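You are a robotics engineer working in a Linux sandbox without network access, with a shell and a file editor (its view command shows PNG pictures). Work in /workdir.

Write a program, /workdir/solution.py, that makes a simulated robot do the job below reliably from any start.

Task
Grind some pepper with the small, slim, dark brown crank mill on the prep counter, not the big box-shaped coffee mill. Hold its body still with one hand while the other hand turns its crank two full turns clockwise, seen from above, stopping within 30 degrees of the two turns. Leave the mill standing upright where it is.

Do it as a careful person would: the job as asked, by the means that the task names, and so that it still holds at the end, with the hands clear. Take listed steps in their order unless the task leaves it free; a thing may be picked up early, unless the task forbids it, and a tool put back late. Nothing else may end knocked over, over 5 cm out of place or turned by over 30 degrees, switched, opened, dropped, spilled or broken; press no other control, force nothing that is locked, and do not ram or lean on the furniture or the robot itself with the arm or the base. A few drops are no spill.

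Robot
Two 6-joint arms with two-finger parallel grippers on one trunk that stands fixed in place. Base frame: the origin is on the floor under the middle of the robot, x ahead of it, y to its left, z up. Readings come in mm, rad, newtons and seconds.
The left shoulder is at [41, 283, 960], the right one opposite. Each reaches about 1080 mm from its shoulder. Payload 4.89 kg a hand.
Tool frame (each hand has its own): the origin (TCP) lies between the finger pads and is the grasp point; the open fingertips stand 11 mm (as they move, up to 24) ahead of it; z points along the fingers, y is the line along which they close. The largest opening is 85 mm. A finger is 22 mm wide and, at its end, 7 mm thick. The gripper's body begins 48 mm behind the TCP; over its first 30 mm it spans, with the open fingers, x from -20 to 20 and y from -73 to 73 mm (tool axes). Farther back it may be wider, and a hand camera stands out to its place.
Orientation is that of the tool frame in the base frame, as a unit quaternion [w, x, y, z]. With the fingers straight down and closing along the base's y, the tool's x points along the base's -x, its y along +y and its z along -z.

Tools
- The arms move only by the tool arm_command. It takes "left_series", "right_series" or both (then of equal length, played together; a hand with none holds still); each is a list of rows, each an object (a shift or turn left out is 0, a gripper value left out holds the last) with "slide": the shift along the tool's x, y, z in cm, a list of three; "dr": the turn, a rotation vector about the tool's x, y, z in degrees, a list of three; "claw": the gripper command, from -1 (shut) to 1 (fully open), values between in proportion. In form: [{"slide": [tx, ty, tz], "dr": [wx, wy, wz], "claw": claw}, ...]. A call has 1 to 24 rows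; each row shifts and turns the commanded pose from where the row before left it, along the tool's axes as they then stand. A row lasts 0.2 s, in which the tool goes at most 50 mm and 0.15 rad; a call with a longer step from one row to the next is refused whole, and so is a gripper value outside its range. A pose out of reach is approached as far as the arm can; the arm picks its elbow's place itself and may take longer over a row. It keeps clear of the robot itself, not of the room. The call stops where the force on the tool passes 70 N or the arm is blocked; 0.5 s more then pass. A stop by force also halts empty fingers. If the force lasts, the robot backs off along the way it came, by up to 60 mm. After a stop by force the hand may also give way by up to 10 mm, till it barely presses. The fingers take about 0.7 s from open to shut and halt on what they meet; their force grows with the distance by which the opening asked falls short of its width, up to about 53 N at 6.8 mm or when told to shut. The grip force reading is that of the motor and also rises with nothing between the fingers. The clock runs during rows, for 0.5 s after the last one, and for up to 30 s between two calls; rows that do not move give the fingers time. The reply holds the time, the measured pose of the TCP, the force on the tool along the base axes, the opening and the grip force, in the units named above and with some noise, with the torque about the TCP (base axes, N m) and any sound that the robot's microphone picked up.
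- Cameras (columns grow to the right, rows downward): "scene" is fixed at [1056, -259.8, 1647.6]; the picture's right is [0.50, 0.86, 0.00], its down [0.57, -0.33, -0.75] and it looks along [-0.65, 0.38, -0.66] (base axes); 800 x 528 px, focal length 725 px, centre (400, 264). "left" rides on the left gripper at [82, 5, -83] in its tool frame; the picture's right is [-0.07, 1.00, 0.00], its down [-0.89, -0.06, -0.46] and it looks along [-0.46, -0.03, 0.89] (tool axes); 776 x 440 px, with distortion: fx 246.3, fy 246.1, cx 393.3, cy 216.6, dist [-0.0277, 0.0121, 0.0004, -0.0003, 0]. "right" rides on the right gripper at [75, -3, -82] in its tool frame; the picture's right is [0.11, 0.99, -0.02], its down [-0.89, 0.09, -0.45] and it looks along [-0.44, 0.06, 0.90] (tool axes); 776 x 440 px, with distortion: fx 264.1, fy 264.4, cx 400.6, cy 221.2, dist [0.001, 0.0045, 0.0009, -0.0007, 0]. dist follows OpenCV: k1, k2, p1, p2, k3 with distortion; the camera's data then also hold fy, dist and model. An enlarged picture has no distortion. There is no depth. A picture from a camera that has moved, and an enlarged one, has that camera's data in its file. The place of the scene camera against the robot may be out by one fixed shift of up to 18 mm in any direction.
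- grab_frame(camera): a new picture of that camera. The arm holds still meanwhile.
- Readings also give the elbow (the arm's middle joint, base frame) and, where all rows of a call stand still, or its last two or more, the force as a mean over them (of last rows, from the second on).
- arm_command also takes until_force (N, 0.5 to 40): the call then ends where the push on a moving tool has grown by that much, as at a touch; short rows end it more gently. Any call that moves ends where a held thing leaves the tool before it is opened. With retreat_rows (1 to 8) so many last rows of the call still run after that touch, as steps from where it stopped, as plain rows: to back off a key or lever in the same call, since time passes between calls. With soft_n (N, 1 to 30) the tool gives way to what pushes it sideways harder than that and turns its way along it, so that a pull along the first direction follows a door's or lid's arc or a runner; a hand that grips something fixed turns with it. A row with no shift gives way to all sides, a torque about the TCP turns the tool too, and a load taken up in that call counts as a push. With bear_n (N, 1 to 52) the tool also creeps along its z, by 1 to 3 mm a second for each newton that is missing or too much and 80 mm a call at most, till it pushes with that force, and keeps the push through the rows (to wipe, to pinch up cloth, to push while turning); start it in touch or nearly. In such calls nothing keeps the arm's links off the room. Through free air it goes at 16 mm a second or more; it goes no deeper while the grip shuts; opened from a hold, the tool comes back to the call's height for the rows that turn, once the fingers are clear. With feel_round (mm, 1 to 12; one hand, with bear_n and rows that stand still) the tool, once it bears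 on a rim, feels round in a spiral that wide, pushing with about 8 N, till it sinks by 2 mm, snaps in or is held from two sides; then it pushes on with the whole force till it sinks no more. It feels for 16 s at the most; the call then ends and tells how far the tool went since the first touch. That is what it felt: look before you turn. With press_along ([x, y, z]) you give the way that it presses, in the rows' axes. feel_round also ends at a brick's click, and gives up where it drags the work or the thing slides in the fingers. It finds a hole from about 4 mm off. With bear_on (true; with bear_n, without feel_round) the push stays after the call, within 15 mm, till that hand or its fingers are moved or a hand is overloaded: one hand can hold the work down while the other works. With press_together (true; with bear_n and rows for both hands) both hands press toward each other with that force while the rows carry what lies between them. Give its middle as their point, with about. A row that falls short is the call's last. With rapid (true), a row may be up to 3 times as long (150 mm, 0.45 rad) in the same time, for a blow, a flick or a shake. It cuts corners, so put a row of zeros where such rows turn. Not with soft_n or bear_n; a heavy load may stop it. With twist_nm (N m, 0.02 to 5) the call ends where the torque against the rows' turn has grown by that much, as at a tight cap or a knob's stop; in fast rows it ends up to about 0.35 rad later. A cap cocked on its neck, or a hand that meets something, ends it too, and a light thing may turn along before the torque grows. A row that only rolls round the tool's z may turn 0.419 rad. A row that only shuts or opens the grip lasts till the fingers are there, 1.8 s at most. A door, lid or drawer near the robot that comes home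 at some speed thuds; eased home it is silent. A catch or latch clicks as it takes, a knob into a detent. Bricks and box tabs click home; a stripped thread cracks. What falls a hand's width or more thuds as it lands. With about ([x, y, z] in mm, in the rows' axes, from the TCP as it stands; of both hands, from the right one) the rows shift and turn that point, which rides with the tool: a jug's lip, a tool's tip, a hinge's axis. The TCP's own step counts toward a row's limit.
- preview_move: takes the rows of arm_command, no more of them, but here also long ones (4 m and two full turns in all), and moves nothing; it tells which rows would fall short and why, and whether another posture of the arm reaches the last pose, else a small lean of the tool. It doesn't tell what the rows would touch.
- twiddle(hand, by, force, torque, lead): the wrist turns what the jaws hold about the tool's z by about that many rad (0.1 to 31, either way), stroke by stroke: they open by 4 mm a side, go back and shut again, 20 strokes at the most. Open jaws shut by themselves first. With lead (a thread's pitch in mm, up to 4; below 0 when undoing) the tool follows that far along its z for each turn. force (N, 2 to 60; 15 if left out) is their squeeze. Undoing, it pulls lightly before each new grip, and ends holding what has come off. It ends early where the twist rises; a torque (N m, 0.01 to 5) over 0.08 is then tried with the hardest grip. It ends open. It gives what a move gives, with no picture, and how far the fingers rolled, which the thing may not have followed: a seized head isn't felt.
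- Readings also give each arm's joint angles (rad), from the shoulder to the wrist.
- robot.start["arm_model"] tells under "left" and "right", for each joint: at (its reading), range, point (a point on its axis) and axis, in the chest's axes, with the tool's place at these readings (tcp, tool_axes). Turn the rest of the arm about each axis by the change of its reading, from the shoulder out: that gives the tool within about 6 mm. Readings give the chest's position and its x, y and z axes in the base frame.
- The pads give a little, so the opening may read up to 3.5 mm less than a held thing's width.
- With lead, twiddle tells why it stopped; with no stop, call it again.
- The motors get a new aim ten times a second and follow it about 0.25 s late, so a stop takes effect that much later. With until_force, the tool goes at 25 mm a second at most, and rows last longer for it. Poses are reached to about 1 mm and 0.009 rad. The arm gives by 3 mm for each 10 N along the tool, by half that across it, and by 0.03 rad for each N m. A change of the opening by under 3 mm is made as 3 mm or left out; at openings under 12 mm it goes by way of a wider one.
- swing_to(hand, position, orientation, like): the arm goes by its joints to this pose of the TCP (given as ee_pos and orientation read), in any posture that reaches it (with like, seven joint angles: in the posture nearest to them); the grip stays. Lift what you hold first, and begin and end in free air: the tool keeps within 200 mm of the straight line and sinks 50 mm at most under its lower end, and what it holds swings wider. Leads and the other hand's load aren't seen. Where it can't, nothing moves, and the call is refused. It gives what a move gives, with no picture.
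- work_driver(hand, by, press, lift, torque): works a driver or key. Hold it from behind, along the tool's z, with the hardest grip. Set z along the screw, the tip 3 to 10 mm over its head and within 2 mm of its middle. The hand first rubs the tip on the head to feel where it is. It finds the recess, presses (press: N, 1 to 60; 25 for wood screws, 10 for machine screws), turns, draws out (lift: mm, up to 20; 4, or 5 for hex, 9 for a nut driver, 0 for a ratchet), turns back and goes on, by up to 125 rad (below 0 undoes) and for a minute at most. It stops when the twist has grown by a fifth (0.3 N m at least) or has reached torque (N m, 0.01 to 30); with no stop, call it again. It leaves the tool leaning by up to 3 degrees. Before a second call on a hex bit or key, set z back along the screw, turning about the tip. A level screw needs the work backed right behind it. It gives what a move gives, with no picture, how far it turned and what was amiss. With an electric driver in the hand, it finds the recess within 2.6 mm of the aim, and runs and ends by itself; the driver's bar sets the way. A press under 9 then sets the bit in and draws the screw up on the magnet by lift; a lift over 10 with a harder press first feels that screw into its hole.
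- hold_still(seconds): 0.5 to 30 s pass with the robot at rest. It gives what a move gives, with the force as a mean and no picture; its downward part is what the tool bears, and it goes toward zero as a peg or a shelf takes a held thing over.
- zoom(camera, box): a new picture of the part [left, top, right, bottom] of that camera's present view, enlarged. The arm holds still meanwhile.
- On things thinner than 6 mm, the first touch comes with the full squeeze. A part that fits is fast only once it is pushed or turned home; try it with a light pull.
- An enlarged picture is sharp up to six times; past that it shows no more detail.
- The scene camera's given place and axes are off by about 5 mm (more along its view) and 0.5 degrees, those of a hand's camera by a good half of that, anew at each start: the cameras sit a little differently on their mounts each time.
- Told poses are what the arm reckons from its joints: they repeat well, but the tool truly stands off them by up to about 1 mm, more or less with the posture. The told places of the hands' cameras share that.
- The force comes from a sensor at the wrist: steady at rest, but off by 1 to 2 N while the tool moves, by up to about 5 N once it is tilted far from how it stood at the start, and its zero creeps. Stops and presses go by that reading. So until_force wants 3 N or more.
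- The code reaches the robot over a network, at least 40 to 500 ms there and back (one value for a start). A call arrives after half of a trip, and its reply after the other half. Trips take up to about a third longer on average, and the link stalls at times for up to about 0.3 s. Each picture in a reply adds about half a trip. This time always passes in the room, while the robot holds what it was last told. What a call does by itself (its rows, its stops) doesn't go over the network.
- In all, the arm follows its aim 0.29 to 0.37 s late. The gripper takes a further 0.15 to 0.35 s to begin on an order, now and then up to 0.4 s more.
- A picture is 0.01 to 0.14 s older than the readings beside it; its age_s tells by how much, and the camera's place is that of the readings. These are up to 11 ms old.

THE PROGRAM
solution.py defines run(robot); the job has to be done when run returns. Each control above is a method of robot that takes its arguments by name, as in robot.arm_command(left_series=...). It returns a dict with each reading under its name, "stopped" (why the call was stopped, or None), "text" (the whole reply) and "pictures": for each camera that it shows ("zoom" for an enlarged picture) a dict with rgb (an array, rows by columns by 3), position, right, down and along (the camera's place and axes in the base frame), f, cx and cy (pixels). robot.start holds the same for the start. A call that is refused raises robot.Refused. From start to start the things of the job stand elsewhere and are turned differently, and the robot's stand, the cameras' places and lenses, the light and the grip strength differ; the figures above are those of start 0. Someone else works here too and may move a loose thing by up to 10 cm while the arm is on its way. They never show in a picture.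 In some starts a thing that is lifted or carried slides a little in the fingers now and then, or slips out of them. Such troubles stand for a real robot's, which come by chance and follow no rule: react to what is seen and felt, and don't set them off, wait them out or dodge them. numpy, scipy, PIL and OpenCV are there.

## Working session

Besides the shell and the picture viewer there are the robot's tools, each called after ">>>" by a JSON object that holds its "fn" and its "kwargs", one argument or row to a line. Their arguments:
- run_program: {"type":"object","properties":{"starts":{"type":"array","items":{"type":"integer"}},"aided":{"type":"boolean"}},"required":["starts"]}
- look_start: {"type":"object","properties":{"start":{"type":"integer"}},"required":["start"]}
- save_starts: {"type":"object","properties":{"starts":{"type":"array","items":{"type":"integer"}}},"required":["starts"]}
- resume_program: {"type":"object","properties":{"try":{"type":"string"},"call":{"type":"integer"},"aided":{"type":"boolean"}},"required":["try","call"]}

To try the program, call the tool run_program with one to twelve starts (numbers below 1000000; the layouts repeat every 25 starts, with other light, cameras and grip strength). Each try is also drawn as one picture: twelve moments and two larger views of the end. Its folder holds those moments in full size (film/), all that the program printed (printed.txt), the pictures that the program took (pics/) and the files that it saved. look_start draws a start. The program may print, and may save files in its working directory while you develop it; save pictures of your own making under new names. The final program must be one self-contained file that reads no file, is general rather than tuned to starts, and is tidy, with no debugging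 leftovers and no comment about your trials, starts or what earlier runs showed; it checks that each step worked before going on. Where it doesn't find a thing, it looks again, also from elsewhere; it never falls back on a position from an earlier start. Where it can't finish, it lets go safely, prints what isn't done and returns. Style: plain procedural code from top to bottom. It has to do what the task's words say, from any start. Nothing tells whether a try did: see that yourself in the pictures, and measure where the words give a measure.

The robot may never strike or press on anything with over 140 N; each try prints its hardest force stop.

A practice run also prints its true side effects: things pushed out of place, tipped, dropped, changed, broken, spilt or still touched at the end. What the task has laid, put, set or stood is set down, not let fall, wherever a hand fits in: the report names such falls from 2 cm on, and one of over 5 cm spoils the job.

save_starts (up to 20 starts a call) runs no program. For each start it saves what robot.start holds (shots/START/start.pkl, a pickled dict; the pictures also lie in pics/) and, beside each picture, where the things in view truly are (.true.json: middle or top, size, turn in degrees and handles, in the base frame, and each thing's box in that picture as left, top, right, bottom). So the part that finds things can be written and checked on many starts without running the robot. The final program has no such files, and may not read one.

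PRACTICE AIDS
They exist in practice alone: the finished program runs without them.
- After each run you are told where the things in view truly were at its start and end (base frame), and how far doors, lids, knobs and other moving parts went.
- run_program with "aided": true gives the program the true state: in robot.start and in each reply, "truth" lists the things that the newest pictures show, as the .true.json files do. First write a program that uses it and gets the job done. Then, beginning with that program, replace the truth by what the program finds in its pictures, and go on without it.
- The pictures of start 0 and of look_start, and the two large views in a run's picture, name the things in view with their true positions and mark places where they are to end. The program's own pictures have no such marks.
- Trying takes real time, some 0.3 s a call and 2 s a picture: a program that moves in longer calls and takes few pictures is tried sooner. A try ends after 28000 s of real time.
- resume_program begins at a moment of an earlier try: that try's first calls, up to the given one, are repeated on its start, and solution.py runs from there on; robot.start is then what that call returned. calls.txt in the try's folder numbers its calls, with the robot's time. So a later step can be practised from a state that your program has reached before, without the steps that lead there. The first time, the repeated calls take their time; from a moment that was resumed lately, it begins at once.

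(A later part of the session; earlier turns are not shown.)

>>> {"fn": "run_program", "kwargs": {
  "starts": [512,513,514,515,516,517,518,519,520,521,522,523]
}}

```text
start 512: the program ran to its end; ended at 197 s after 115 calls; force stops 0; side effects: none; picture: runs/021_start512/film.png
truly, at the start (base frame, mm): crank pepper mill middle [502.0, 235.0, 892.0], turned -161.0 degrees; crank pepper mill crank middle [484.0, 229.0, 957.0], turned to -0.0 degrees (shut 0.0, open 360.0); spice jar cap middle [497.0, 480.0, 934.0], turned -50.0 degrees; rice jar lid middle [557.0, 382.0, 939.0], turned -118.0 degrees; spice jar middle [497.0, 480.0, 890.0], turned -50.0 degrees; spice jar cap middle [638.0, 490.0, 934.0], turned -103.0 degrees; rice jar middle [557.0, 382.0, 892.0], turned -118.0 degrees; kitchen timer minute button middle [572.0, -51.0, 860.0], slid to -0.0 (shut 0.0, open 3.0); kitchen timer second button middle [558.0, -72.0, 860.0], slid to -0.0 (shut 0.0, open 3.0); kitchen timer start button middle [545.0, -94.0, 860.0], slid to -0.0 (shut 0.0, open 3.0); lentil jar lid middle [602.0, 292.0, 939.0], turned -83.0 degrees; kitchen timer middle [571.0, -80.0, 849.0], turned -122.0 degrees; bowl middle [570.0, 573.0, 866.0], turned -83.0 degrees; spice jar middle [638.0, 490.0, 890.0], turned -103.0 degrees; banana piece middle [597.0, 148.0, 852.0], turned -70.0 degrees; lentil jar middle [602.0, 292.0, 892.0], turned -83.0 degrees
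truly, at the end (base frame, mm): crank pepper mill middle [502.0, 235.0, 892.0], turned -161.0 degrees; crank pepper mill crank middle [484.0, 228.0, 957.0], turned to 717.7 degrees (shut 0.0, open 360.0); lentil jar lid middle [602.0, 292.0, 939.0], turned -83.0 degrees; crank pepper mill drawer middle [500.0, 240.0, 852.0], slid to 0.0 (shut 0.0, open 38.0); banana piece middle [597.0, 148.0, 852.0], turned -70.0 degrees; rice jar lid middle [557.0, 382.0, 939.0], turned -118.0 degrees; banana piece middle [597.0, 191.0, 852.0], turned -90.0 degrees; lentil jar middle [602.0, 292.0, 892.0], turned -83.0 degrees; berry tray middle [618.0, 170.0, 851.0], turned -90.0 degrees; mango piece middle [639.0, 148.0, 853.0], turned -30.0 degrees; mango piece middle [639.0, 191.0, 853.0], turned -50.0 degrees; rice jar middle [557.0, 382.0, 892.0], turned -118.0 degrees; kitchen timer minute button middle [572.0, -51.0, 860.0], slid to -0.0 (shut 0.0, open 3.0); kitchen timer second button middle [558.0, -72.0, 860.0], slid to -0.0 (shut 0.0, open 3.0); kitchen timer start button middle [545.0, -94.0, 860.0], slid to -0.0 (shut 0.0, open 3.0); spice jar cap middle [497.0, 480.0, 934.0], turned -50.0 degrees
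truly, parts that move: crank pepper mill crank turns from 0 (shut) to 360 (open) degrees: -0 at the start, -0.2 to 717.7 on the way, 717.7 at the end; kitchen timer minute button slides from 0 (shut) to 3 (open) mm: -0 at the start, -0 to -0 on the way, -0 at the end; kitchen timer second button slides from 0 (shut) to 3 (open) mm: -0 at the start, -0 to -0 on the way, -0 at the end; kitchen timer start button slides from 0 (shut) to 3 (open) mm: -0 at the start, -0 to -0 on the way, -0 at the end; crank pepper mill drawer slides from 0 (shut) to 38 (open) mm: 0 at the start, 0 to 0 on the way, 0 at the end; probe thermometer button slides from 0 (shut) to 3 (open) mm: -0 at the start, -0 to -0 on the way, -0 at the end; label maker power button slides from 0 (shut) to 3 (open) mm: -0 at the start, -0 to -0 on the way, -0 at the end; label maker print button slides from 0 (shut) to 3 (open) mm: -0 at the start, -0 to -0 on the way, -0 at the end
Done: the crank went 718 of 720 degrees clockwise.

start 513: the program ran to its end; ended at 193 s after 113 calls; force stops 0; side effects: none; picture: runs/021_start513/film.png
truly, at the start (base frame, mm): crank pepper mill middle [466.0, -145.0, 884.0], turned -29.0 degrees; crank pepper mill crank middle [483.0, -154.0, 947.0], turned to -0.0 degrees (shut 0.0, open 360.0); rice jar lid middle [676.0, 221.0, 930.0], turned -89.0 degrees; lentil jar lid middle [743.0, 105.0, 930.0], turned -87.0 degrees; banana piece middle [631.0, -22.0, 844.0], turned -61.0 degrees; crank pepper mill drawer middle [464.0, -150.0, 844.0], slid to 0.0 (shut 0.0, open 37.0); mango piece middle [669.0, -1.0, 845.0], turned -21.0 degrees; banana piece middle [654.0, -63.0, 844.0], turned -41.0 degrees; kitchen timer start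 button middle [573.0, -285.0, 852.0], slid to -0.0 (shut 0.0, open 3.0); berry tray middle [662.0, -32.0, 844.0], turned -61.0 degrees; spice jar cap middle [617.0, 302.0, 919.0], turned -71.0 degrees; mango piece middle [692.0, -42.0, 845.0], turned -1.0 degrees; kitchen timer second button middle [582.0, -262.0, 852.0], slid to -0.0 (shut 0.0, open 3.0); rice jar middle [676.0, 221.0, 884.0], turned -89.0 degrees; lentil jar middle [743.0, 105.0, 884.0], turned -87.0 degrees; kitchen timer middle [596.0, -267.0, 841.0], turned -112.0 degrees
truly, at the end (base frame, mm): crank pepper mill middle [466.0, -145.0, 884.0], turned -29.0 degrees; crank pepper mill crank middle [483.0, -154.0, 947.0], turned to 719.5 degrees (shut 0.0, open 360.0); crank pepper mill drawer middle [463.0, -150.0, 844.0], slid to 0.0 (shut 0.0, open 37.0); banana piece middle [631.0, -22.0, 844.0], turned -61.0 degrees; kitchen timer minute button middle [591.0, -238.0, 852.0], slid to -0.0 (shut 0.0, open 3.0); banana piece middle [654.0, -63.0, 844.0], turned -41.0 degrees; kitchen timer second button middle [582.0, -262.0, 852.0], slid to -0.0 (shut 0.0, open 3.0); berry tray middle [662.0, -32.0, 844.0], turned -61.0 degrees; kitchen timer start button middle [573.0, -285.0, 852.0], slid to -0.0 (shut 0.0, open 3.0); mango piece middle [669.0, -1.0, 845.0], turned -21.0 degrees; kitchen timer middle [596.0, -267.0, 841.0], turned -112.0 degrees; mango piece middle [692.0, -42.0, 845.0], turned -1.0 degrees; lentil jar lid middle [743.0, 105.0, 930.0], turned -87.0 degrees; rice jar lid middle [676.0, 221.0, 930.0], turned -89.0 degrees; lentil jar middle [743.0, 105.0, 884.0], turned -87.0 degrees
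truly, parts that move: crank pepper mill crank turns from 0 (shut) to 360 (open) degrees: -0 at the start, -0 to 719.5 on the way, 719.5 at the end; crank pepper mill drawer slides from 0 (shut) to 37 (open) mm: 0 at the start, 0 to 0 on the way, 0 at the end; kitchen timer start button slides from 0 (shut) to 3 (open) mm: -0 at the start, -0 to -0 on the way, -0 at the end; kitchen timer second button slides from 0 (shut) to 3 (open) mm: -0 at the start, -0 to -0 on the way, -0 at the end; kitchen timer minute button slides from 0 (shut) to 3 (open) mm: -0 at the start, -0 to -0 on the way, -0 at the end; probe thermometer button slides from 0 (shut) to 3 (open) mm: -0 at the start, -0 to -0 on the way, -0 at the end
Done: the crank went 720 of 720 degrees clockwise.

start 514: the program ran to its end; ended at 185 s after 117 calls; force stops 0; side effects: none; picture: runs/021_start514/film.png
truly, at the start (base frame, mm): crank pepper mill middle [424.0, 87.0, 921.0], turned -31.0 degrees; crank pepper mill crank middle [441.0, 77.0, 987.0], turned to -0.0 degrees (shut 0.0, open 360.0); rice jar lid middle [606.0, 356.0, 969.0], turned -66.0 degrees; lentil jar lid middle [677.0, 259.0, 969.0], turned -86.0 degrees; spice jar cap middle [614.0, 451.0, 958.0], turned -104.0 degrees; rice jar middle [606.0, 356.0, 921.0], turned -66.0 degrees; lentil jar middle [677.0, 259.0, 921.0], turned -86.0 degrees; kitchen timer start button middle [621.0, -106.0, 888.0], slid to -0.0 (shut 0.0, open 3.0); kitchen timer second button middle [624.0, -80.0, 888.0], slid to -0.0 (shut 0.0, open 3.0); kitchen timer minute button middle [627.0, -55.0, 888.0], slid to -0.0 (shut 0.0, open 3.0); spice jar middle [614.0, 451.0, 915.0], turned -104.0 degrees; kitchen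 timer middle [639.0, -82.0, 877.0], turned -96.0 degrees; mango piece middle [642.0, 162.0, 881.0], turned 11.0 degrees; banana piece middle [622.0, 126.0, 880.0], turned -29.0 degrees; berry tray middle [652.0, 133.0, 879.0], turned -29.0 degrees; spice jar cap middle [758.0, 469.0, 958.0], turned -80.0 degrees
truly, at the end (base frame, mm): crank pepper mill middle [424.0, 87.0, 921.0], turned -31.0 degrees; crank pepper mill crank middle [441.0, 77.0, 987.0], turned to 720.3 degrees (shut 0.0, open 360.0); crank pepper mill drawer middle [421.0, 82.0, 880.0], slid to 0.0 (shut 0.0, open 38.0); kitchen timer minute button middle [627.0, -55.0, 888.0], slid to -0.0 (shut 0.0, open 3.0); kitchen timer second button middle [624.0, -80.0, 888.0], slid to -0.0 (shut 0.0, open 3.0); kitchen timer start button middle [621.0, -106.0, 888.0], slid to -0.0 (shut 0.0, open 3.0); banana piece middle [622.0, 126.0, 880.0], turned -29.0 degrees; kitchen timer middle [639.0, -82.0, 877.0], turned -96.0 degrees; banana piece middle [663.0, 104.0, 880.0], turned -9.0 degrees; mango piece middle [642.0, 162.0, 881.0], turned 11.0 degrees; berry tray middle [652.0, 133.0, 879.0], turned -29.0 degrees; rice jar lid middle [606.0, 356.0, 969.0], turned -66.0 degrees; mango piece middle [682.0, 140.0, 881.0], turned 31.0 degrees; lentil jar lid middle [677.0, 259.0, 969.0], turned -86.0 degrees; spice jar cap middle [614.0, 451.0, 958.0], turned -104.0 degrees
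truly, parts that move: crank pepper mill crank turns from 0 (shut) to 360 (open) degrees: -0 at the start, -0 to 720.3 on the way, 720.3 at the end; kitchen timer start button slides from 0 (shut) to 3 (open) mm: -0 at the start, -0 to -0 on the way, -0 at the end; kitchen timer second button slides from 0 (shut) to 3 (open) mm: -0 at the start, -0 to -0 on the way, -0 at the end; kitchen timer minute button slides from 0 (shut) to 3 (open) mm: -0 at the start, -0 to -0 on the way, -0 at the end; crank pepper mill drawer slides from 0 (shut) to 38 (open) mm: 0 at the start, 0 to 0 on the way, 0 at the end; probe thermometer button slides from 0 (shut) to 3 (open) mm: -0 at the start, -0 to -0 on the way, -0 at the end
Done: the crank went 721 of 720 degrees clockwise.

start 515: the program ran to its end; ended at 220 s after 117 calls; force stops 0; side effects: none; picture: runs/021_start515/film.png
truly, at the start (base frame, mm): crank pepper mill middle [581.0, 162.0, 899.0], turned -20.0 degrees; crank pepper mill crank middle [599.0, 156.0, 965.0], turned to -0.0 degrees (shut 0.0, open 360.0); spice jar cap middle [662.0, 353.0, 938.0], turned -50.0 degrees; lentil jar lid middle [715.0, 173.0, 947.0], turned -93.0 degrees; spice jar middle [662.0, 353.0, 895.0], turned -50.0 degrees; crank pepper mill drawer middle [579.0, 157.0, 859.0], slid to 0.0 (shut 0.0, open 38.0); kitchen timer minute button middle [622.0, -167.0, 867.0], slid to -0.0 (shut 0.0, open 3.0); banana piece middle [642.0, 19.0, 859.0], turned -83.0 degrees; kitchen timer second button middle [625.0, -192.0, 867.0], slid to -0.0 (shut 0.0, open 3.0); rice jar lid middle [781.0, 248.0, 947.0], turned -60.0 degrees; banana piece middle [652.0, 64.0, 859.0], turned -103.0 degrees; lentil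 jar middle [715.0, 173.0, 899.0], turned -93.0 degrees; mango piece middle [682.0, 10.0, 861.0], turned -43.0 degrees; kitchen timer start button middle [628.0, -218.0, 867.0], slid to -0.0 (shut 0.0, open 3.0); berry tray middle [667.0, 37.0, 858.0], turned -103.0 degrees; kitchen timer middle [640.0, -191.0, 856.0], turned -84.0 degrees
truly, at the end (base frame, mm): crank pepper mill middle [581.0, 162.0, 899.0], turned -20.0 degrees; crank pepper mill crank middle [599.0, 155.0, 965.0], turned to 720.2 degrees (shut 0.0, open 360.0); crank pepper mill drawer middle [579.0, 157.0, 859.0], slid to 0.0 (shut 0.0, open 38.0); lentil jar lid middle [715.0, 173.0, 947.0], turned -93.0 degrees; spice jar cap middle [662.0, 353.0, 938.0], turned -50.0 degrees; lentil jar middle [715.0, 173.0, 899.0], turned -93.0 degrees; spice jar middle [662.0, 353.0, 895.0], turned -50.0 degrees; banana piece middle [652.0, 64.0, 859.0], turned -103.0 degrees; rice jar lid middle [781.0, 248.0, 947.0], turned -60.0 degrees; banana piece middle [642.0, 19.0, 859.0], turned -83.0 degrees; berry tray middle [667.0, 37.0, 858.0], turned -103.0 degrees; mango piece middle [692.0, 55.0, 861.0], turned -63.0 degrees; mango piece middle [682.0, 10.0, 861.0], turned -43.0 degrees; rice jar middle [781.0, 248.0, 899.0], turned -60.0 degrees; spice jar cap middle [816.0, 352.0, 938.0], turned -89.0 degrees; spice jar middle [816.0, 352.0, 895.0], turned -89.0 degrees
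truly, parts that move: crank pepper mill crank turns from 0 (shut) to 360 (open) degrees: -0 at the start, -0 to 720.2 on the way, 720.2 at the end; crank pepper mill drawer slides from 0 (shut) to 38 (open) mm: 0 at the start, 0 to 0 on the way, 0 at the end; kitchen timer minute button slides from 0 (shut) to 3 (open) mm: -0 at the start, -0 to -0 on the way, -0 at the end; kitchen timer second button slides from 0 (shut) to 3 (open) mm: -0 at the start, -0 to -0 on the way, -0 at the end; kitchen timer start button slides from 0 (shut) to 3 (open) mm: -0 at the start, -0 to -0 on the way, -0 at the end; probe thermometer button slides from 0 (shut) to 3 (open) mm: -0 at the start, -0 to -0 on the way, -0 at the end
Done: the crank went 720 of 720 degrees clockwise.

start 516: the program ran to its end; ended at 223 s after 115 calls; force stops 0; side effects: none; picture: runs/021_start516/film.png
truly, at the start (base frame, mm): crank pepper mill middle [573.0, -138.0, 884.0], turned -95.0 degrees; crank pepper mill crank middle [571.0, -157.0, 948.0], turned to -0.0 degrees (shut 0.0, open 360.0); lentil jar lid middle [711.0, 123.0, 930.0], turned -73.0 degrees; crank pepper mill drawer middle [567.0, -138.0, 844.0], slid to 0.0 (shut 0.0, open 37.0); lentil jar middle [711.0, 123.0, 884.0], turned -73.0 degrees; rice jar lid middle [721.0, 220.0, 930.0], turned -91.0 degrees; banana piece middle [716.0, 28.0, 845.0], turned -91.0 degrees; banana piece middle [715.0, -18.0, 845.0], turned -71.0 degrees; kitchen timer start button middle [644.0, -264.0, 852.0], slid to -0.0 (shut 0.0, open 3.0); berry tray middle [735.0, 5.0, 844.0], turned -91.0 degrees; kitchen timer second button middle [643.0, -239.0, 852.0], slid to -0.0 (shut 0.0, open 3.0); mango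 piece middle [756.0, 27.0, 846.0], turned -51.0 degrees; rice jar middle [721.0, 220.0, 884.0], turned -91.0 degrees; mango piece middle [755.0, -19.0, 846.0], turned -31.0 degrees; spice jar cap middle [695.0, 304.0, 926.0], turned -91.0 degrees; kitchen timer minute button middle [641.0, -214.0, 852.0], slid to -0.0 (shut 0.0, open 3.0)
truly, at the end (base frame, mm): crank pepper mill middle [573.0, -137.0, 884.0], turned -95.0 degrees; crank pepper mill crank middle [571.0, -156.0, 948.0], turned to 719.3 degrees (shut 0.0, open 360.0); crank pepper mill drawer middle [567.0, -137.0, 844.0], slid to 0.0 (shut 0.0, open 37.0); kitchen timer minute button middle [641.0, -214.0, 852.0], slid to -0.0 (shut 0.0, open 3.0); kitchen timer second button middle [643.0, -239.0, 852.0], slid to -0.0 (shut 0.0, open 3.0); kitchen timer start button middle [644.0, -264.0, 852.0], slid to -0.0 (shut 0.0, open 3.0); kitchen timer middle [657.0, -238.0, 841.0], turned -87.0 degrees; banana piece middle [715.0, -18.0, 845.0], turned -71.0 degrees; spoon middle [752.0, -199.0, 836.0], turned -76.0 degrees; banana piece middle [716.0, 28.0, 845.0], turned -91.0 degrees; mango piece middle [755.0, -19.0, 846.0], turned -31.0 degrees; berry tray middle [735.0, 5.0, 844.0], turned -91.0 degrees; lentil jar lid middle [711.0, 123.0, 930.0], turned -73.0 degrees; mango piece middle [756.0, 27.0, 846.0], turned -51.0 degrees; lentil jar middle [711.0, 123.0, 884.0], turned -73.0 degrees
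truly, parts that move: crank pepper mill crank turns from 0 (shut) to 360 (open) degrees: -0 at the start, -0 to 719.3 on the way, 719.3 at the end; crank pepper mill drawer slides from 0 (shut) to 37 (open) mm: 0 at the start, 0 to 0 on the way, 0 at the end; kitchen timer start button slides from 0 (shut) to 3 (open) mm: -0 at the start, -0 to -0 on the way, -0 at the end; kitchen timer second button slides from 0 (shut) to 3 (open) mm: -0 at the start, -0 to -0 on the way, -0 at the end; kitchen timer minute button slides from 0 (shut) to 3 (open) mm: -0 at the start, -0 to -0 on the way, -0 at the end; probe thermometer button slides from 0 (shut) to 3 (open) mm: -0 at the start, -0 to -0 on the way, -0 at the end
Done: the crank went 719 of 720 degrees clockwise.

start 517: the program ran to its end; ended at 205 s after 116 calls; force stops 0; side effects: none; picture: runs/021_start517/film.png
truly, at the start (base frame, mm): crank pepper mill middle [438.0, 139.0, 872.0], turned 142.0 degrees; crank pepper mill crank middle [424.0, 150.0, 936.0], turned to -0.0 degrees (shut 0.0, open 360.0); lentil jar lid middle [672.0, 121.0, 918.0], turned -91.0 degrees; crank pepper mill drawer middle [442.0, 143.0, 833.0], slid to 0.0 (shut 0.0, open 37.0); lentil jar middle [672.0, 121.0, 872.0], turned -91.0 degrees; rice jar lid middle [673.0, 218.0, 918.0], turned -91.0 degrees; banana piece middle [668.0, 26.0, 834.0], turned -91.0 degrees; banana piece middle [667.0, -15.0, 834.0], turned -71.0 degrees; berry tray middle [689.0, 6.0, 834.0], turned -91.0 degrees; spice jar cap middle [623.0, 292.0, 913.0], turned -88.0 degrees; mango piece middle [711.0, 26.0, 834.0], turned -51.0 degrees; mango piece middle [710.0, -15.0, 834.0], turned -31.0 degrees; rice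 jar middle [673.0, 218.0, 872.0], turned -91.0 degrees; kitchen timer minute button middle [589.0, -219.0, 841.0], slid to -0.0 (shut 0.0, open 3.0); spice jar middle [623.0, 292.0, 870.0], turned -88.0 degrees; kitchen timer second button middle [591.0, -244.0, 841.0], slid to -0.0 (shut 0.0, open 3.0)
truly, at the end (base frame, mm): crank pepper mill middle [439.0, 139.0, 872.0], turned 142.0 degrees; crank pepper mill crank middle [424.0, 150.0, 936.0], turned to 718.4 degrees (shut 0.0, open 360.0); crank pepper mill drawer middle [442.0, 143.0, 833.0], slid to 0.0 (shut 0.0, open 37.0); lentil jar lid middle [672.0, 121.0, 918.0], turned -91.0 degrees; rice jar lid middle [673.0, 218.0, 918.0], turned -91.0 degrees; spice jar cap middle [623.0, 292.0, 913.0], turned -88.0 degrees; lentil jar middle [672.0, 121.0, 872.0], turned -91.0 degrees; banana piece middle [668.0, 26.0, 834.0], turned -91.0 degrees; banana piece middle [667.0, -15.0, 834.0], turned -71.0 degrees; spice jar middle [623.0, 292.0, 870.0], turned -88.0 degrees; rice jar middle [673.0, 218.0, 872.0], turned -91.0 degrees; berry tray middle [689.0, 6.0, 834.0], turned -91.0 degrees; mango piece middle [711.0, 26.0, 834.0], turned -51.0 degrees; mango piece middle [710.0, -15.0, 834.0], turned -31.0 degrees
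truly, parts that move: crank pepper mill crank turns from 0 (shut) to 360 (open) degrees: -0 at the start, -0.5 to 718.4 on the way, 718.4 at the end; crank pepper mill drawer slides from 0 (shut) to 37 (open) mm: 0 at the start, 0 to 0 on the way, 0 at the end; kitchen timer minute button slides from 0 (shut) to 3 (open) mm: -0 at the start, -0 to -0 on the way, -0 at the end; kitchen timer second button slides from 0 (shut) to 3 (open) mm: -0 at the start, -0 to -0 on the way, -0 at the end; probe thermometer button slides from 0 (shut) to 3 (open) mm: -0 at the start, -0 to -0 on the way, -0 at the end
Done: the crank went 718 of 720 degrees clockwise.

start 518: the program ran to its end; ended at 195 s after 114 calls; force stops 0; side effects: none; picture: runs/021_start518/film.png
truly, at the start (base frame, mm): crank pepper mill middle [551.0, 47.0, 907.0], turned 18.0 degrees; crank pepper mill crank middle [569.0, 53.0, 972.0], turned to -0.0 degrees (shut 0.0, open 360.0); spice jar cap middle [616.0, 300.0, 950.0], turned -63.0 degrees; rice jar lid middle [688.0, 212.0, 954.0], turned -92.0 degrees; spice jar middle [616.0, 300.0, 906.0], turned -63.0 degrees; lentil jar lid middle [685.0, 113.0, 954.0], turned -92.0 degrees; crank pepper mill drawer middle [552.0, 41.0, 868.0], slid to 0.0 (shut 0.0, open 38.0); kitchen timer minute button middle [618.0, -213.0, 875.0], slid to -0.0 (shut 0.0, open 3.0); kitchen timer second button middle [609.0, -236.0, 875.0], slid to -0.0 (shut 0.0, open 3.0); rice jar middle [688.0, 212.0, 907.0], turned -92.0 degrees; kitchen timer start button middle [600.0, -260.0, 875.0], slid to -0.0 (shut 0.0, open 3.0); spice jar cap middle [761.0, 284.0, 950.0], turned -58.0 degrees; kitchen timer middle [623.0, -242.0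, 864.0], turned -111.0 degrees; banana piece middle [679.0, -25.0, 868.0], turned -72.0 degrees; lentil jar middle [685.0, 113.0, 907.0], turned -92.0 degrees; banana piece middle [680.0, 17.0, 868.0], turned -92.0 degrees
truly, at the end (base frame, mm): crank pepper mill middle [551.0, 47.0, 907.0], turned 19.0 degrees; crank pepper mill crank middle [568.0, 54.0, 972.0], turned to 717.6 degrees (shut 0.0, open 360.0); lentil jar lid middle [685.0, 113.0, 954.0], turned -92.0 degrees; crank pepper mill drawer middle [552.0, 41.0, 868.0], slid to 0.0 (shut 0.0, open 38.0); rice jar lid middle [688.0, 212.0, 954.0], turned -92.0 degrees; spice jar cap middle [616.0, 300.0, 950.0], turned -63.0 degrees; lentil jar middle [685.0, 113.0, 907.0], turned -92.0 degrees; rice jar middle [688.0, 212.0, 907.0], turned -92.0 degrees; spice jar middle [616.0, 300.0, 906.0], turned -63.0 degrees; banana piece middle [680.0, 17.0, 868.0], turned -92.0 degrees; banana piece middle [679.0, -25.0, 868.0], turned -72.0 degrees; berry tray middle [700.0, -5.0, 867.0], turned -92.0 degrees; mango piece middle [722.0, 16.0, 868.0], turned -52.0 degrees; spice jar cap middle [761.0, 284.0, 950.0], turned -58.0 degrees; mango piece middle [721.0, -26.0, 868.0], turned -32.0 degrees; spice jar middle [761.0, 284.0, 906.0], turned -58.0 degrees
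truly, parts that move: crank pepper mill crank turns from 0 (shut) to 360 (open) degrees: -0 at the start, -0.5 to 717.6 on the way, 717.6 at the end; crank pepper mill drawer slides from 0 (shut) to 38 (open) mm: 0 at the start, 0 to 0 on the way, 0 at the end; kitchen timer minute button slides from 0 (shut) to 3 (open) mm: -0 at the start, -0 to -0 on the way, -0 at the end; kitchen timer second button slides from 0 (shut) to 3 (open) mm: -0 at the start, -0 to -0 on the way, -0 at the end; kitchen timer start button slides from 0 (shut) to 3 (open) mm: -0 at the start, -0 to -0 on the way, -0 at the end; probe thermometer button slides from 0 (shut) to 3 (open) mm: -0 at the start, -0 to -0 on the way, -0 at the end
Done: the crank went 718 of 720 degrees clockwise.

start 519: the program ran to its end; ended at 242 s after 116 calls; force stops 0; side effects: none; picture: runs/021_start519/film.png
truly, at the start (base frame, mm): crank pepper mill middle [547.0, 49.0, 1002.0], turned -143.0 degrees; crank pepper mill crank middle [530.0, 36.0, 1074.0], turned to -0.0 degrees (shut 0.0, open 360.0); crank pepper mill drawer middle [543.0, 54.0, 957.0], slid to 0.0 (shut 0.0, open 42.0); rice jar lid middle [742.0, -112.0, 1054.0], turned -116.0 degrees; spice jar cap middle [735.0, -14.0, 1042.0], turned -95.0 degrees
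truly, at the end (base frame, mm): crank pepper mill middle [548.0, 49.0, 1002.0], turned -142.0 degrees; crank pepper mill crank middle [531.0, 36.0, 1074.0], turned to 719.9 degrees (shut 0.0, open 360.0); crank pepper mill drawer middle [544.0, 54.0, 957.0], slid to 0.0 (shut 0.0, open 42.0); spice jar cap middle [735.0, -14.0, 1042.0], turned -95.0 degrees; spice jar middle [735.0, -14.0, 996.0], turned -95.0 degrees; rice jar lid middle [742.0, -112.0, 1054.0], turned -116.0 degrees; dough ball middle [741.0, 248.0, 966.0], turned -118.0 degrees; side plate middle [752.0, 268.0, 956.0], turned -118.0 degrees; bowl middle [802.0, 81.0, 973.0], turned -81.0 degrees; rice jar middle [742.0, -112.0, 1002.0], turned -116.0 degrees; dough ball middle [763.0, 288.0, 966.0], turned -118.0 degrees; spice jar cap middle [848.0, -69.0, 1042.0], turned -120.0 degrees
truly, parts that move: crank pepper mill crank turns from 0 (shut) to 360 (open) degrees: -0 at the start, -0 to 719.9 on the way, 719.9 at the end; crank pepper mill drawer slides from 0 (shut) to 42 (open) mm: 0 at the start, 0 to 0 on the way, 0 at the end
Done: the crank went 720 of 720 degrees clockwise.

start 520: the program ran to its end; ended at 199 s after 117 calls; force stops 0; side effects: none; picture: runs/021_start520/film.png
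truly, at the start (base frame, mm): crank pepper mill middle [646.0, -69.0, 1038.0], turned 53.0 degrees; crank pepper mill crank middle [659.0, -51.0, 1112.0], turned to -0.0 degrees (shut 0.0, open 360.0); crank pepper mill drawer middle [651.0, -72.0, 992.0], slid to 0.0 (shut 0.0, open 43.0); kitchen timer minute button middle [685.0, -166.0, 1001.0], slid to -0.0 (shut 0.0, open 3.0); kitchen timer second button middle [688.0, -195.0, 1001.0], slid to -0.0 (shut 0.0, open 3.0); kitchen timer start button middle [692.0, -224.0, 1001.0], slid to -0.0 (shut 0.0, open 3.0); kitchen timer middle [705.0, -193.0, 988.0], turned -83.0 degrees; spoon middle [777.0, -154.0, 983.0], turned -80.0 degrees
truly, at the end (base frame, mm): crank pepper mill middle [645.0, -69.0, 1038.0], turned 54.0 degrees; crank pepper mill crank middle [658.0, -51.0, 1112.0], turned to 719.4 degrees (shut 0.0, open 360.0); crank pepper mill drawer middle [650.0, -73.0, 992.0], slid to 0.0 (shut 0.0, open 43.0); lentil jar lid middle [759.0, 177.0, 1092.0], turned -66.0 degrees; kitchen timer minute button middle [685.0, -166.0, 1001.0], slid to -0.0 (shut 0.0, open 3.0); kitchen timer second button middle [688.0, -195.0, 1001.0], slid to -0.0 (shut 0.0, open 3.0); lentil jar middle [759.0, 177.0, 1038.0], turned -66.0 degrees; banana piece middle [796.0, 21.0, 992.0], turned -76.0 degrees; kitchen timer middle [705.0, -193.0, 988.0], turned -83.0 degrees; kitchen timer start button middle [692.0, -224.0, 1001.0], slid to -0.0 (shut 0.0, open 3.0); banana piece middle [802.0, 70.0, 992.0], turned -96.0 degrees; berry tray middle [822.0, 43.0, 992.0], turned -96.0 degrees; mango piece middle [842.0, 16.0, 994.0], turned -36.0 degrees; mango piece middle [847.0, 65.0, 994.0], turned -56.0 degrees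; spoon middle [777.0, -154.0, 983.0], turned -80.0 degrees; rice jar lid middle [845.0, 303.0, 1092.0], turned -90.0 degrees
truly, parts that move: crank pepper mill crank turns from 0 (shut) to 360 (open) degrees: -0 at the start, -1 to 719.4 on the way, 719.4 at the end; crank pepper mill drawer slides from 0 (shut) to 43 (open) mm: 0 at the start, 0 to 0 on the way, 0 at the end; kitchen timer minute button slides from 0 (shut) to 3 (open) mm: -0 at the start, -0 to -0 on the way, -0 at the end; kitchen timer second button slides from 0 (shut) to 3 (open) mm: -0 at the start, -0 to -0 on the way, -0 at the end; kitchen timer start button slides from 0 (shut) to 3 (open) mm: -0 at the start, -0 to -0 on the way, -0 at the end; label maker power button slides from 0 (shut) to 3 (open) mm: -0 at the start, -0 to -0 on the way, -0 at the end
Done: the crank went 719 of 720 degrees clockwise.

start 521: the program ran to its end; ended at 217 s after 116 calls; force stops 0; side effects: none; picture: runs/021_start521/film.png
truly, at the start (base frame, mm): crank pepper mill middle [617.0, -16.0, 1030.0], turned 167.0 degrees; crank pepper mill crank middle [596.0, -11.0, 1104.0], turned to -0.0 degrees (shut 0.0, open 360.0); crank pepper mill drawer middle [619.0, -10.0, 985.0], slid to 0.0 (shut 0.0, open 43.0); lentil jar lid middle [860.0, 310.0, 1084.0], turned -92.0 degrees; lentil jar middle [860.0, 310.0, 1030.0], turned -92.0 degrees
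truly, at the end (base frame, mm): crank pepper mill middle [617.0, -16.0, 1030.0], turned 168.0 degrees; crank pepper mill crank middle [596.0, -11.0, 1104.0], turned to 719.5 degrees (shut 0.0, open 360.0); crank pepper mill drawer middle [618.0, -10.0, 985.0], slid to 0.0 (shut 0.0, open 43.0); kitchen timer minute button middle [865.0, -81.0, 994.0], slid to -0.0 (shut 0.0, open 3.0)
truly, parts that move: crank pepper mill crank turns from 0 (shut) to 360 (open) degrees: -0 at the start, -0 to 719.5 on the way, 719.5 at the end; crank pepper mill drawer slides from 0 (shut) to 43 (open) mm: 0 at the start, 0 to 0 on the way, 0 at the end; kitchen timer minute button slides from 0 (shut) to 3 (open) mm: -0 at the start, -0 to -0 on the way, -0 at the end; kitchen timer second button slides from 0 (shut) to 3 (open) mm: -0 at the start, -0 to -0 on the way, -0 at the end; kitchen timer start button slides from 0 (shut) to 3 (open) mm: -0 at the start, -0 to -0 on the way, -0 at the end
Done: the crank went 719 of 720 degrees clockwise.

start 522: the program ran to its end; ended at 224 s after 120 calls; force stops 0; side effects: none; picture: runs/021_start522/film.png
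truly, at the start (base frame, mm): crank pepper mill middle [689.0, -66.0, 1003.0], turned 54.0 degrees; crank pepper mill crank middle [702.0, -49.0, 1076.0], turned to -0.0 degrees (shut 0.0, open 360.0); rice jar lid middle [833.0, 312.0, 1056.0], turned -51.0 degrees; rice jar middle [833.0, 312.0, 1003.0], turned -51.0 degrees; crank pepper mill drawer middle [694.0, -70.0, 958.0], slid to 0.0 (shut 0.0, open 42.0); spice jar cap middle [855.0, 408.0, 1049.0], turned -93.0 degrees; lentil jar lid middle [906.0, 216.0, 1056.0], turned -130.0 degrees
truly, at the end (base frame, mm): crank pepper mill middle [689.0, -67.0, 1003.0], turned 54.0 degrees; crank pepper mill crank middle [701.0, -49.0, 1076.0], turned to 718.8 degrees (shut 0.0, open 360.0); crank pepper mill drawer middle [694.0, -70.0, 958.0], slid to -0.0 (shut 0.0, open 42.0); banana piece middle [843.0, 61.0, 958.0], turned -82.0 degrees; kitchen timer minute button middle [797.0, -198.0, 967.0], slid to -0.0 (shut 0.0, open 3.0); banana piece middle [854.0, 109.0, 958.0], turned -102.0 degrees; berry tray middle [872.0, 80.0, 958.0], turned -102.0 degrees; mango piece middle [891.0, 51.0, 960.0], turned -42.0 degrees; kitchen timer second button middle [819.0, -216.0, 967.0], slid to -0.0 (shut 0.0, open 3.0); kitchen timer middle [829.0, -203.0, 954.0], turned -39.0 degrees; lentil jar lid middle [906.0, 216.0, 1056.0], turned -130.0 degrees; mango piece middle [901.0, 99.0, 960.0], turned -62.0 degrees; kitchen timer start button middle [841.0, -235.0, 967.0], slid to -0.0 (shut 0.0, open 3.0); spoon middle [863.0, -106.0, 949.0], turned -32.0 degrees; rice jar lid middle [833.0, 312.0, 1056.0], turned -51.0 degrees; lentil jar middle [906.0, 216.0, 1003.0], turned -130.0 degrees
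truly, parts that move: crank pepper mill crank turns from 0 (shut) to 360 (open) degrees: -0 at the start, -0.4 to 718.8 on the way, 718.8 at the end; crank pepper mill drawer slides from 0 (shut) to 42 (open) mm: 0 at the start, 0 to 0 on the way, -0 at the end; kitchen timer minute button slides from 0 (shut) to 3 (open) mm: -0 at the start, -0 to -0 on the way, -0 at the end; kitchen timer second button slides from 0 (shut) to 3 (open) mm: -0 at the start, -0 to -0 on the way, -0 at the end; kitchen timer start button slides from 0 (shut) to 3 (open) mm: -0 at the start, -0 to -0 on the way, -0 at the end; label maker power button slides from 0 (shut) to 3 (open) mm: -0 at the start, -0 to -0 on the way, -0 at the end
Done: the crank went 719 of 720 degrees clockwise.

start 523: the program ran to its end; ended at 230 s after 128 calls; force stops 0; side effects: none; picture: runs/021_start523/film.png
truly, at the start (base frame, mm): crank pepper mill middle [742.0, -23.0, 993.0], turned 27.0 degrees; crank pepper mill crank middle [761.0, -14.0, 1065.0], turned to -0.0 degrees (shut 0.0, open 360.0); crank pepper mill drawer middle [745.0, -29.0, 949.0], slid to 0.0 (shut 0.0, open 42.0)
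truly, at the end (base frame, mm): crank pepper mill middle [742.0, -23.0, 993.0], turned 27.0 degrees; crank pepper mill crank middle [760.0, -13.0, 1065.0], turned to 718.0 degrees (shut 0.0, open 360.0); spice jar cap middle [857.0, 81.0, 1030.0], turned -75.0 degrees; spice jar middle [857.0, 81.0, 986.0], turned -75.0 degrees; crank pepper mill drawer middle [744.0, -29.0, 949.0], slid to 0.0 (shut 0.0, open 42.0); lentil jar lid middle [899.0, -97.0, 1045.0], turned -133.0 degrees; rice jar lid middle [959.0, 11.0, 1045.0], turned -115.0 degrees; lentil jar middle [899.0, -97.0, 993.0], turned -133.0 degrees; bowl middle [898.0, 183.0, 964.0], turned -76.0 degrees; rice jar middle [959.0, 11.0, 993.0], turned -115.0 degrees; spice jar cap middle [1057.0, 59.0, 1030.0], turned -44.0 degrees; banana piece middle [883.0, -216.0, 949.0], turned -98.0 degrees; spice jar middle [1057.0, 59.0, 986.0], turned -44.0 degrees
truly, parts that move: crank pepper mill crank turns from 0 (shut) to 360 (open) degrees: -0 at the start, -0.6 to 718 on the way, 718 at the end; crank pepper mill drawer slides from 0 (shut) to 42 (open) mm: 0 at the start, 0 to 0 on the way, 0 at the end; probe thermometer button slides from 0 (shut) to 3 (open) mm: -0 at the start, -0 to -0 on the way, -0 at the end
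Done: the crank went 718 of 720 degrees clockwise.
```

>>> {"fn": "run_program", "kwargs": {
  "starts": [524]
}}

```text
start 524: the program ran to its end; ended at 209 s after 118 calls; force stops 0; side effects: none; picture: runs/022_start524/film.png
truly, at the start (base frame, mm): crank pepper mill middle [631.0, -68.0, 997.0], turned 19.0 degrees; crank pepper mill crank middle [651.0, -61.0, 1069.0], turned to -0.0 degrees (shut 0.0, open 360.0); crank pepper mill drawer middle [633.0, -74.0, 953.0], slid to 0.0 (shut 0.0, open 42.0); lentil jar lid middle [849.0, -108.0, 1050.0], turned -119.0 degrees; lentil jar middle [849.0, -108.0, 997.0], turned -119.0 degrees
truly, at the end (base frame, mm): crank pepper mill middle [632.0, -67.0, 997.0], turned 19.0 degrees; crank pepper mill crank middle [651.0, -60.0, 1069.0], turned to 719.9 degrees (shut 0.0, open 360.0); crank pepper mill drawer middle [634.0, -73.0, 953.0], slid to 0.0 (shut 0.0, open 42.0); spice jar cap middle [830.0, 128.0, 1042.0], turned -45.0 degrees; lentil jar lid middle [849.0, -108.0, 1050.0], turned -119.0 degrees; rice jar lid middle [891.0, 29.0, 1050.0], turned -92.0 degrees; spice jar middle [830.0, 128.0, 994.0], turned -45.0 degrees; lentil jar middle [849.0, -108.0, 997.0], turned -119.0 degrees; rice jar middle [891.0, 29.0, 997.0], turned -92.0 degrees
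truly, parts that move: crank pepper mill crank turns from 0 (shut) to 360 (open) degrees: -0 at the start, -0 to 719.9 on the way, 719.9 at the end; crank pepper mill drawer slides from 0 (shut) to 42 (open) mm: 0 at the start, 0 to 0 on the way, 0 at the end; probe thermometer button slides from 0 (shut) to 3 (open) mm: -0 at the start, -0 to -0 on the way, -0 at the end
Done: the crank went 720 of 720 degrees clockwise.
```

View /workdir/runs/020_start510/film.png

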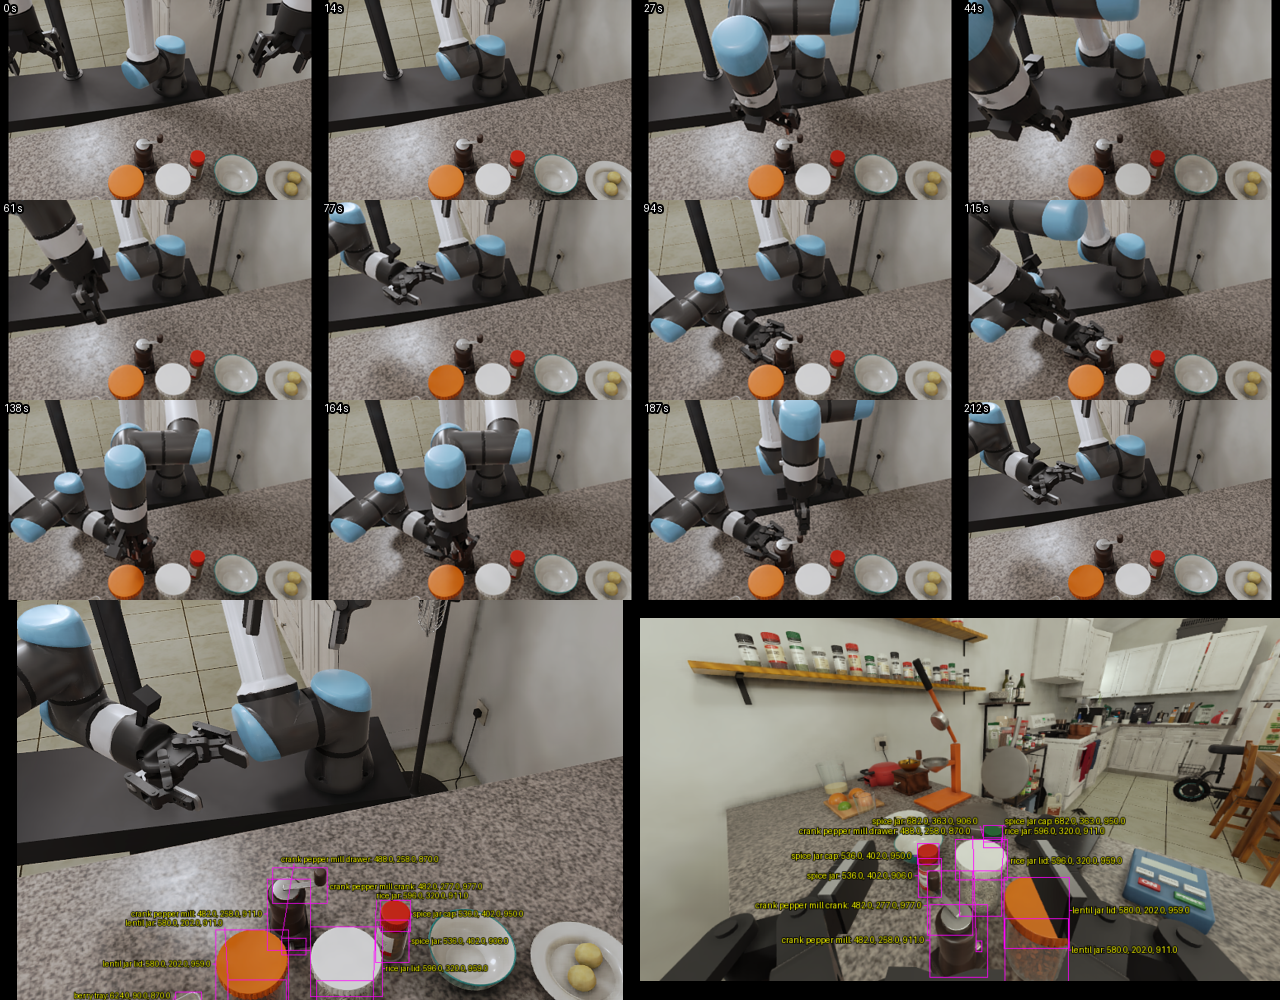

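```bash
cd /workdir && md5sum solution.py runs/020_start500/solution.py runs/022_start524/solution.py; cat runs/02[012]_*/printed.txt | sed 's/[0-9]\{3\} of/N of/' | sort | uniq -c; grep -n -i -E "debug|dbg|truth|trial|pickle|open\(" solution.py; echo checked
```

```text
95759f26243daad44e0cf3bf4d2fa716  solution.py
95759f26243daad44e0cf3bf4d2fa716  runs/020_start500/solution.py
95759f26243daad44e0cf3bf4d2fa716  runs/022_start524/solution.py
     25 Done: the crank went N of 720 degrees clockwise.
checked
```

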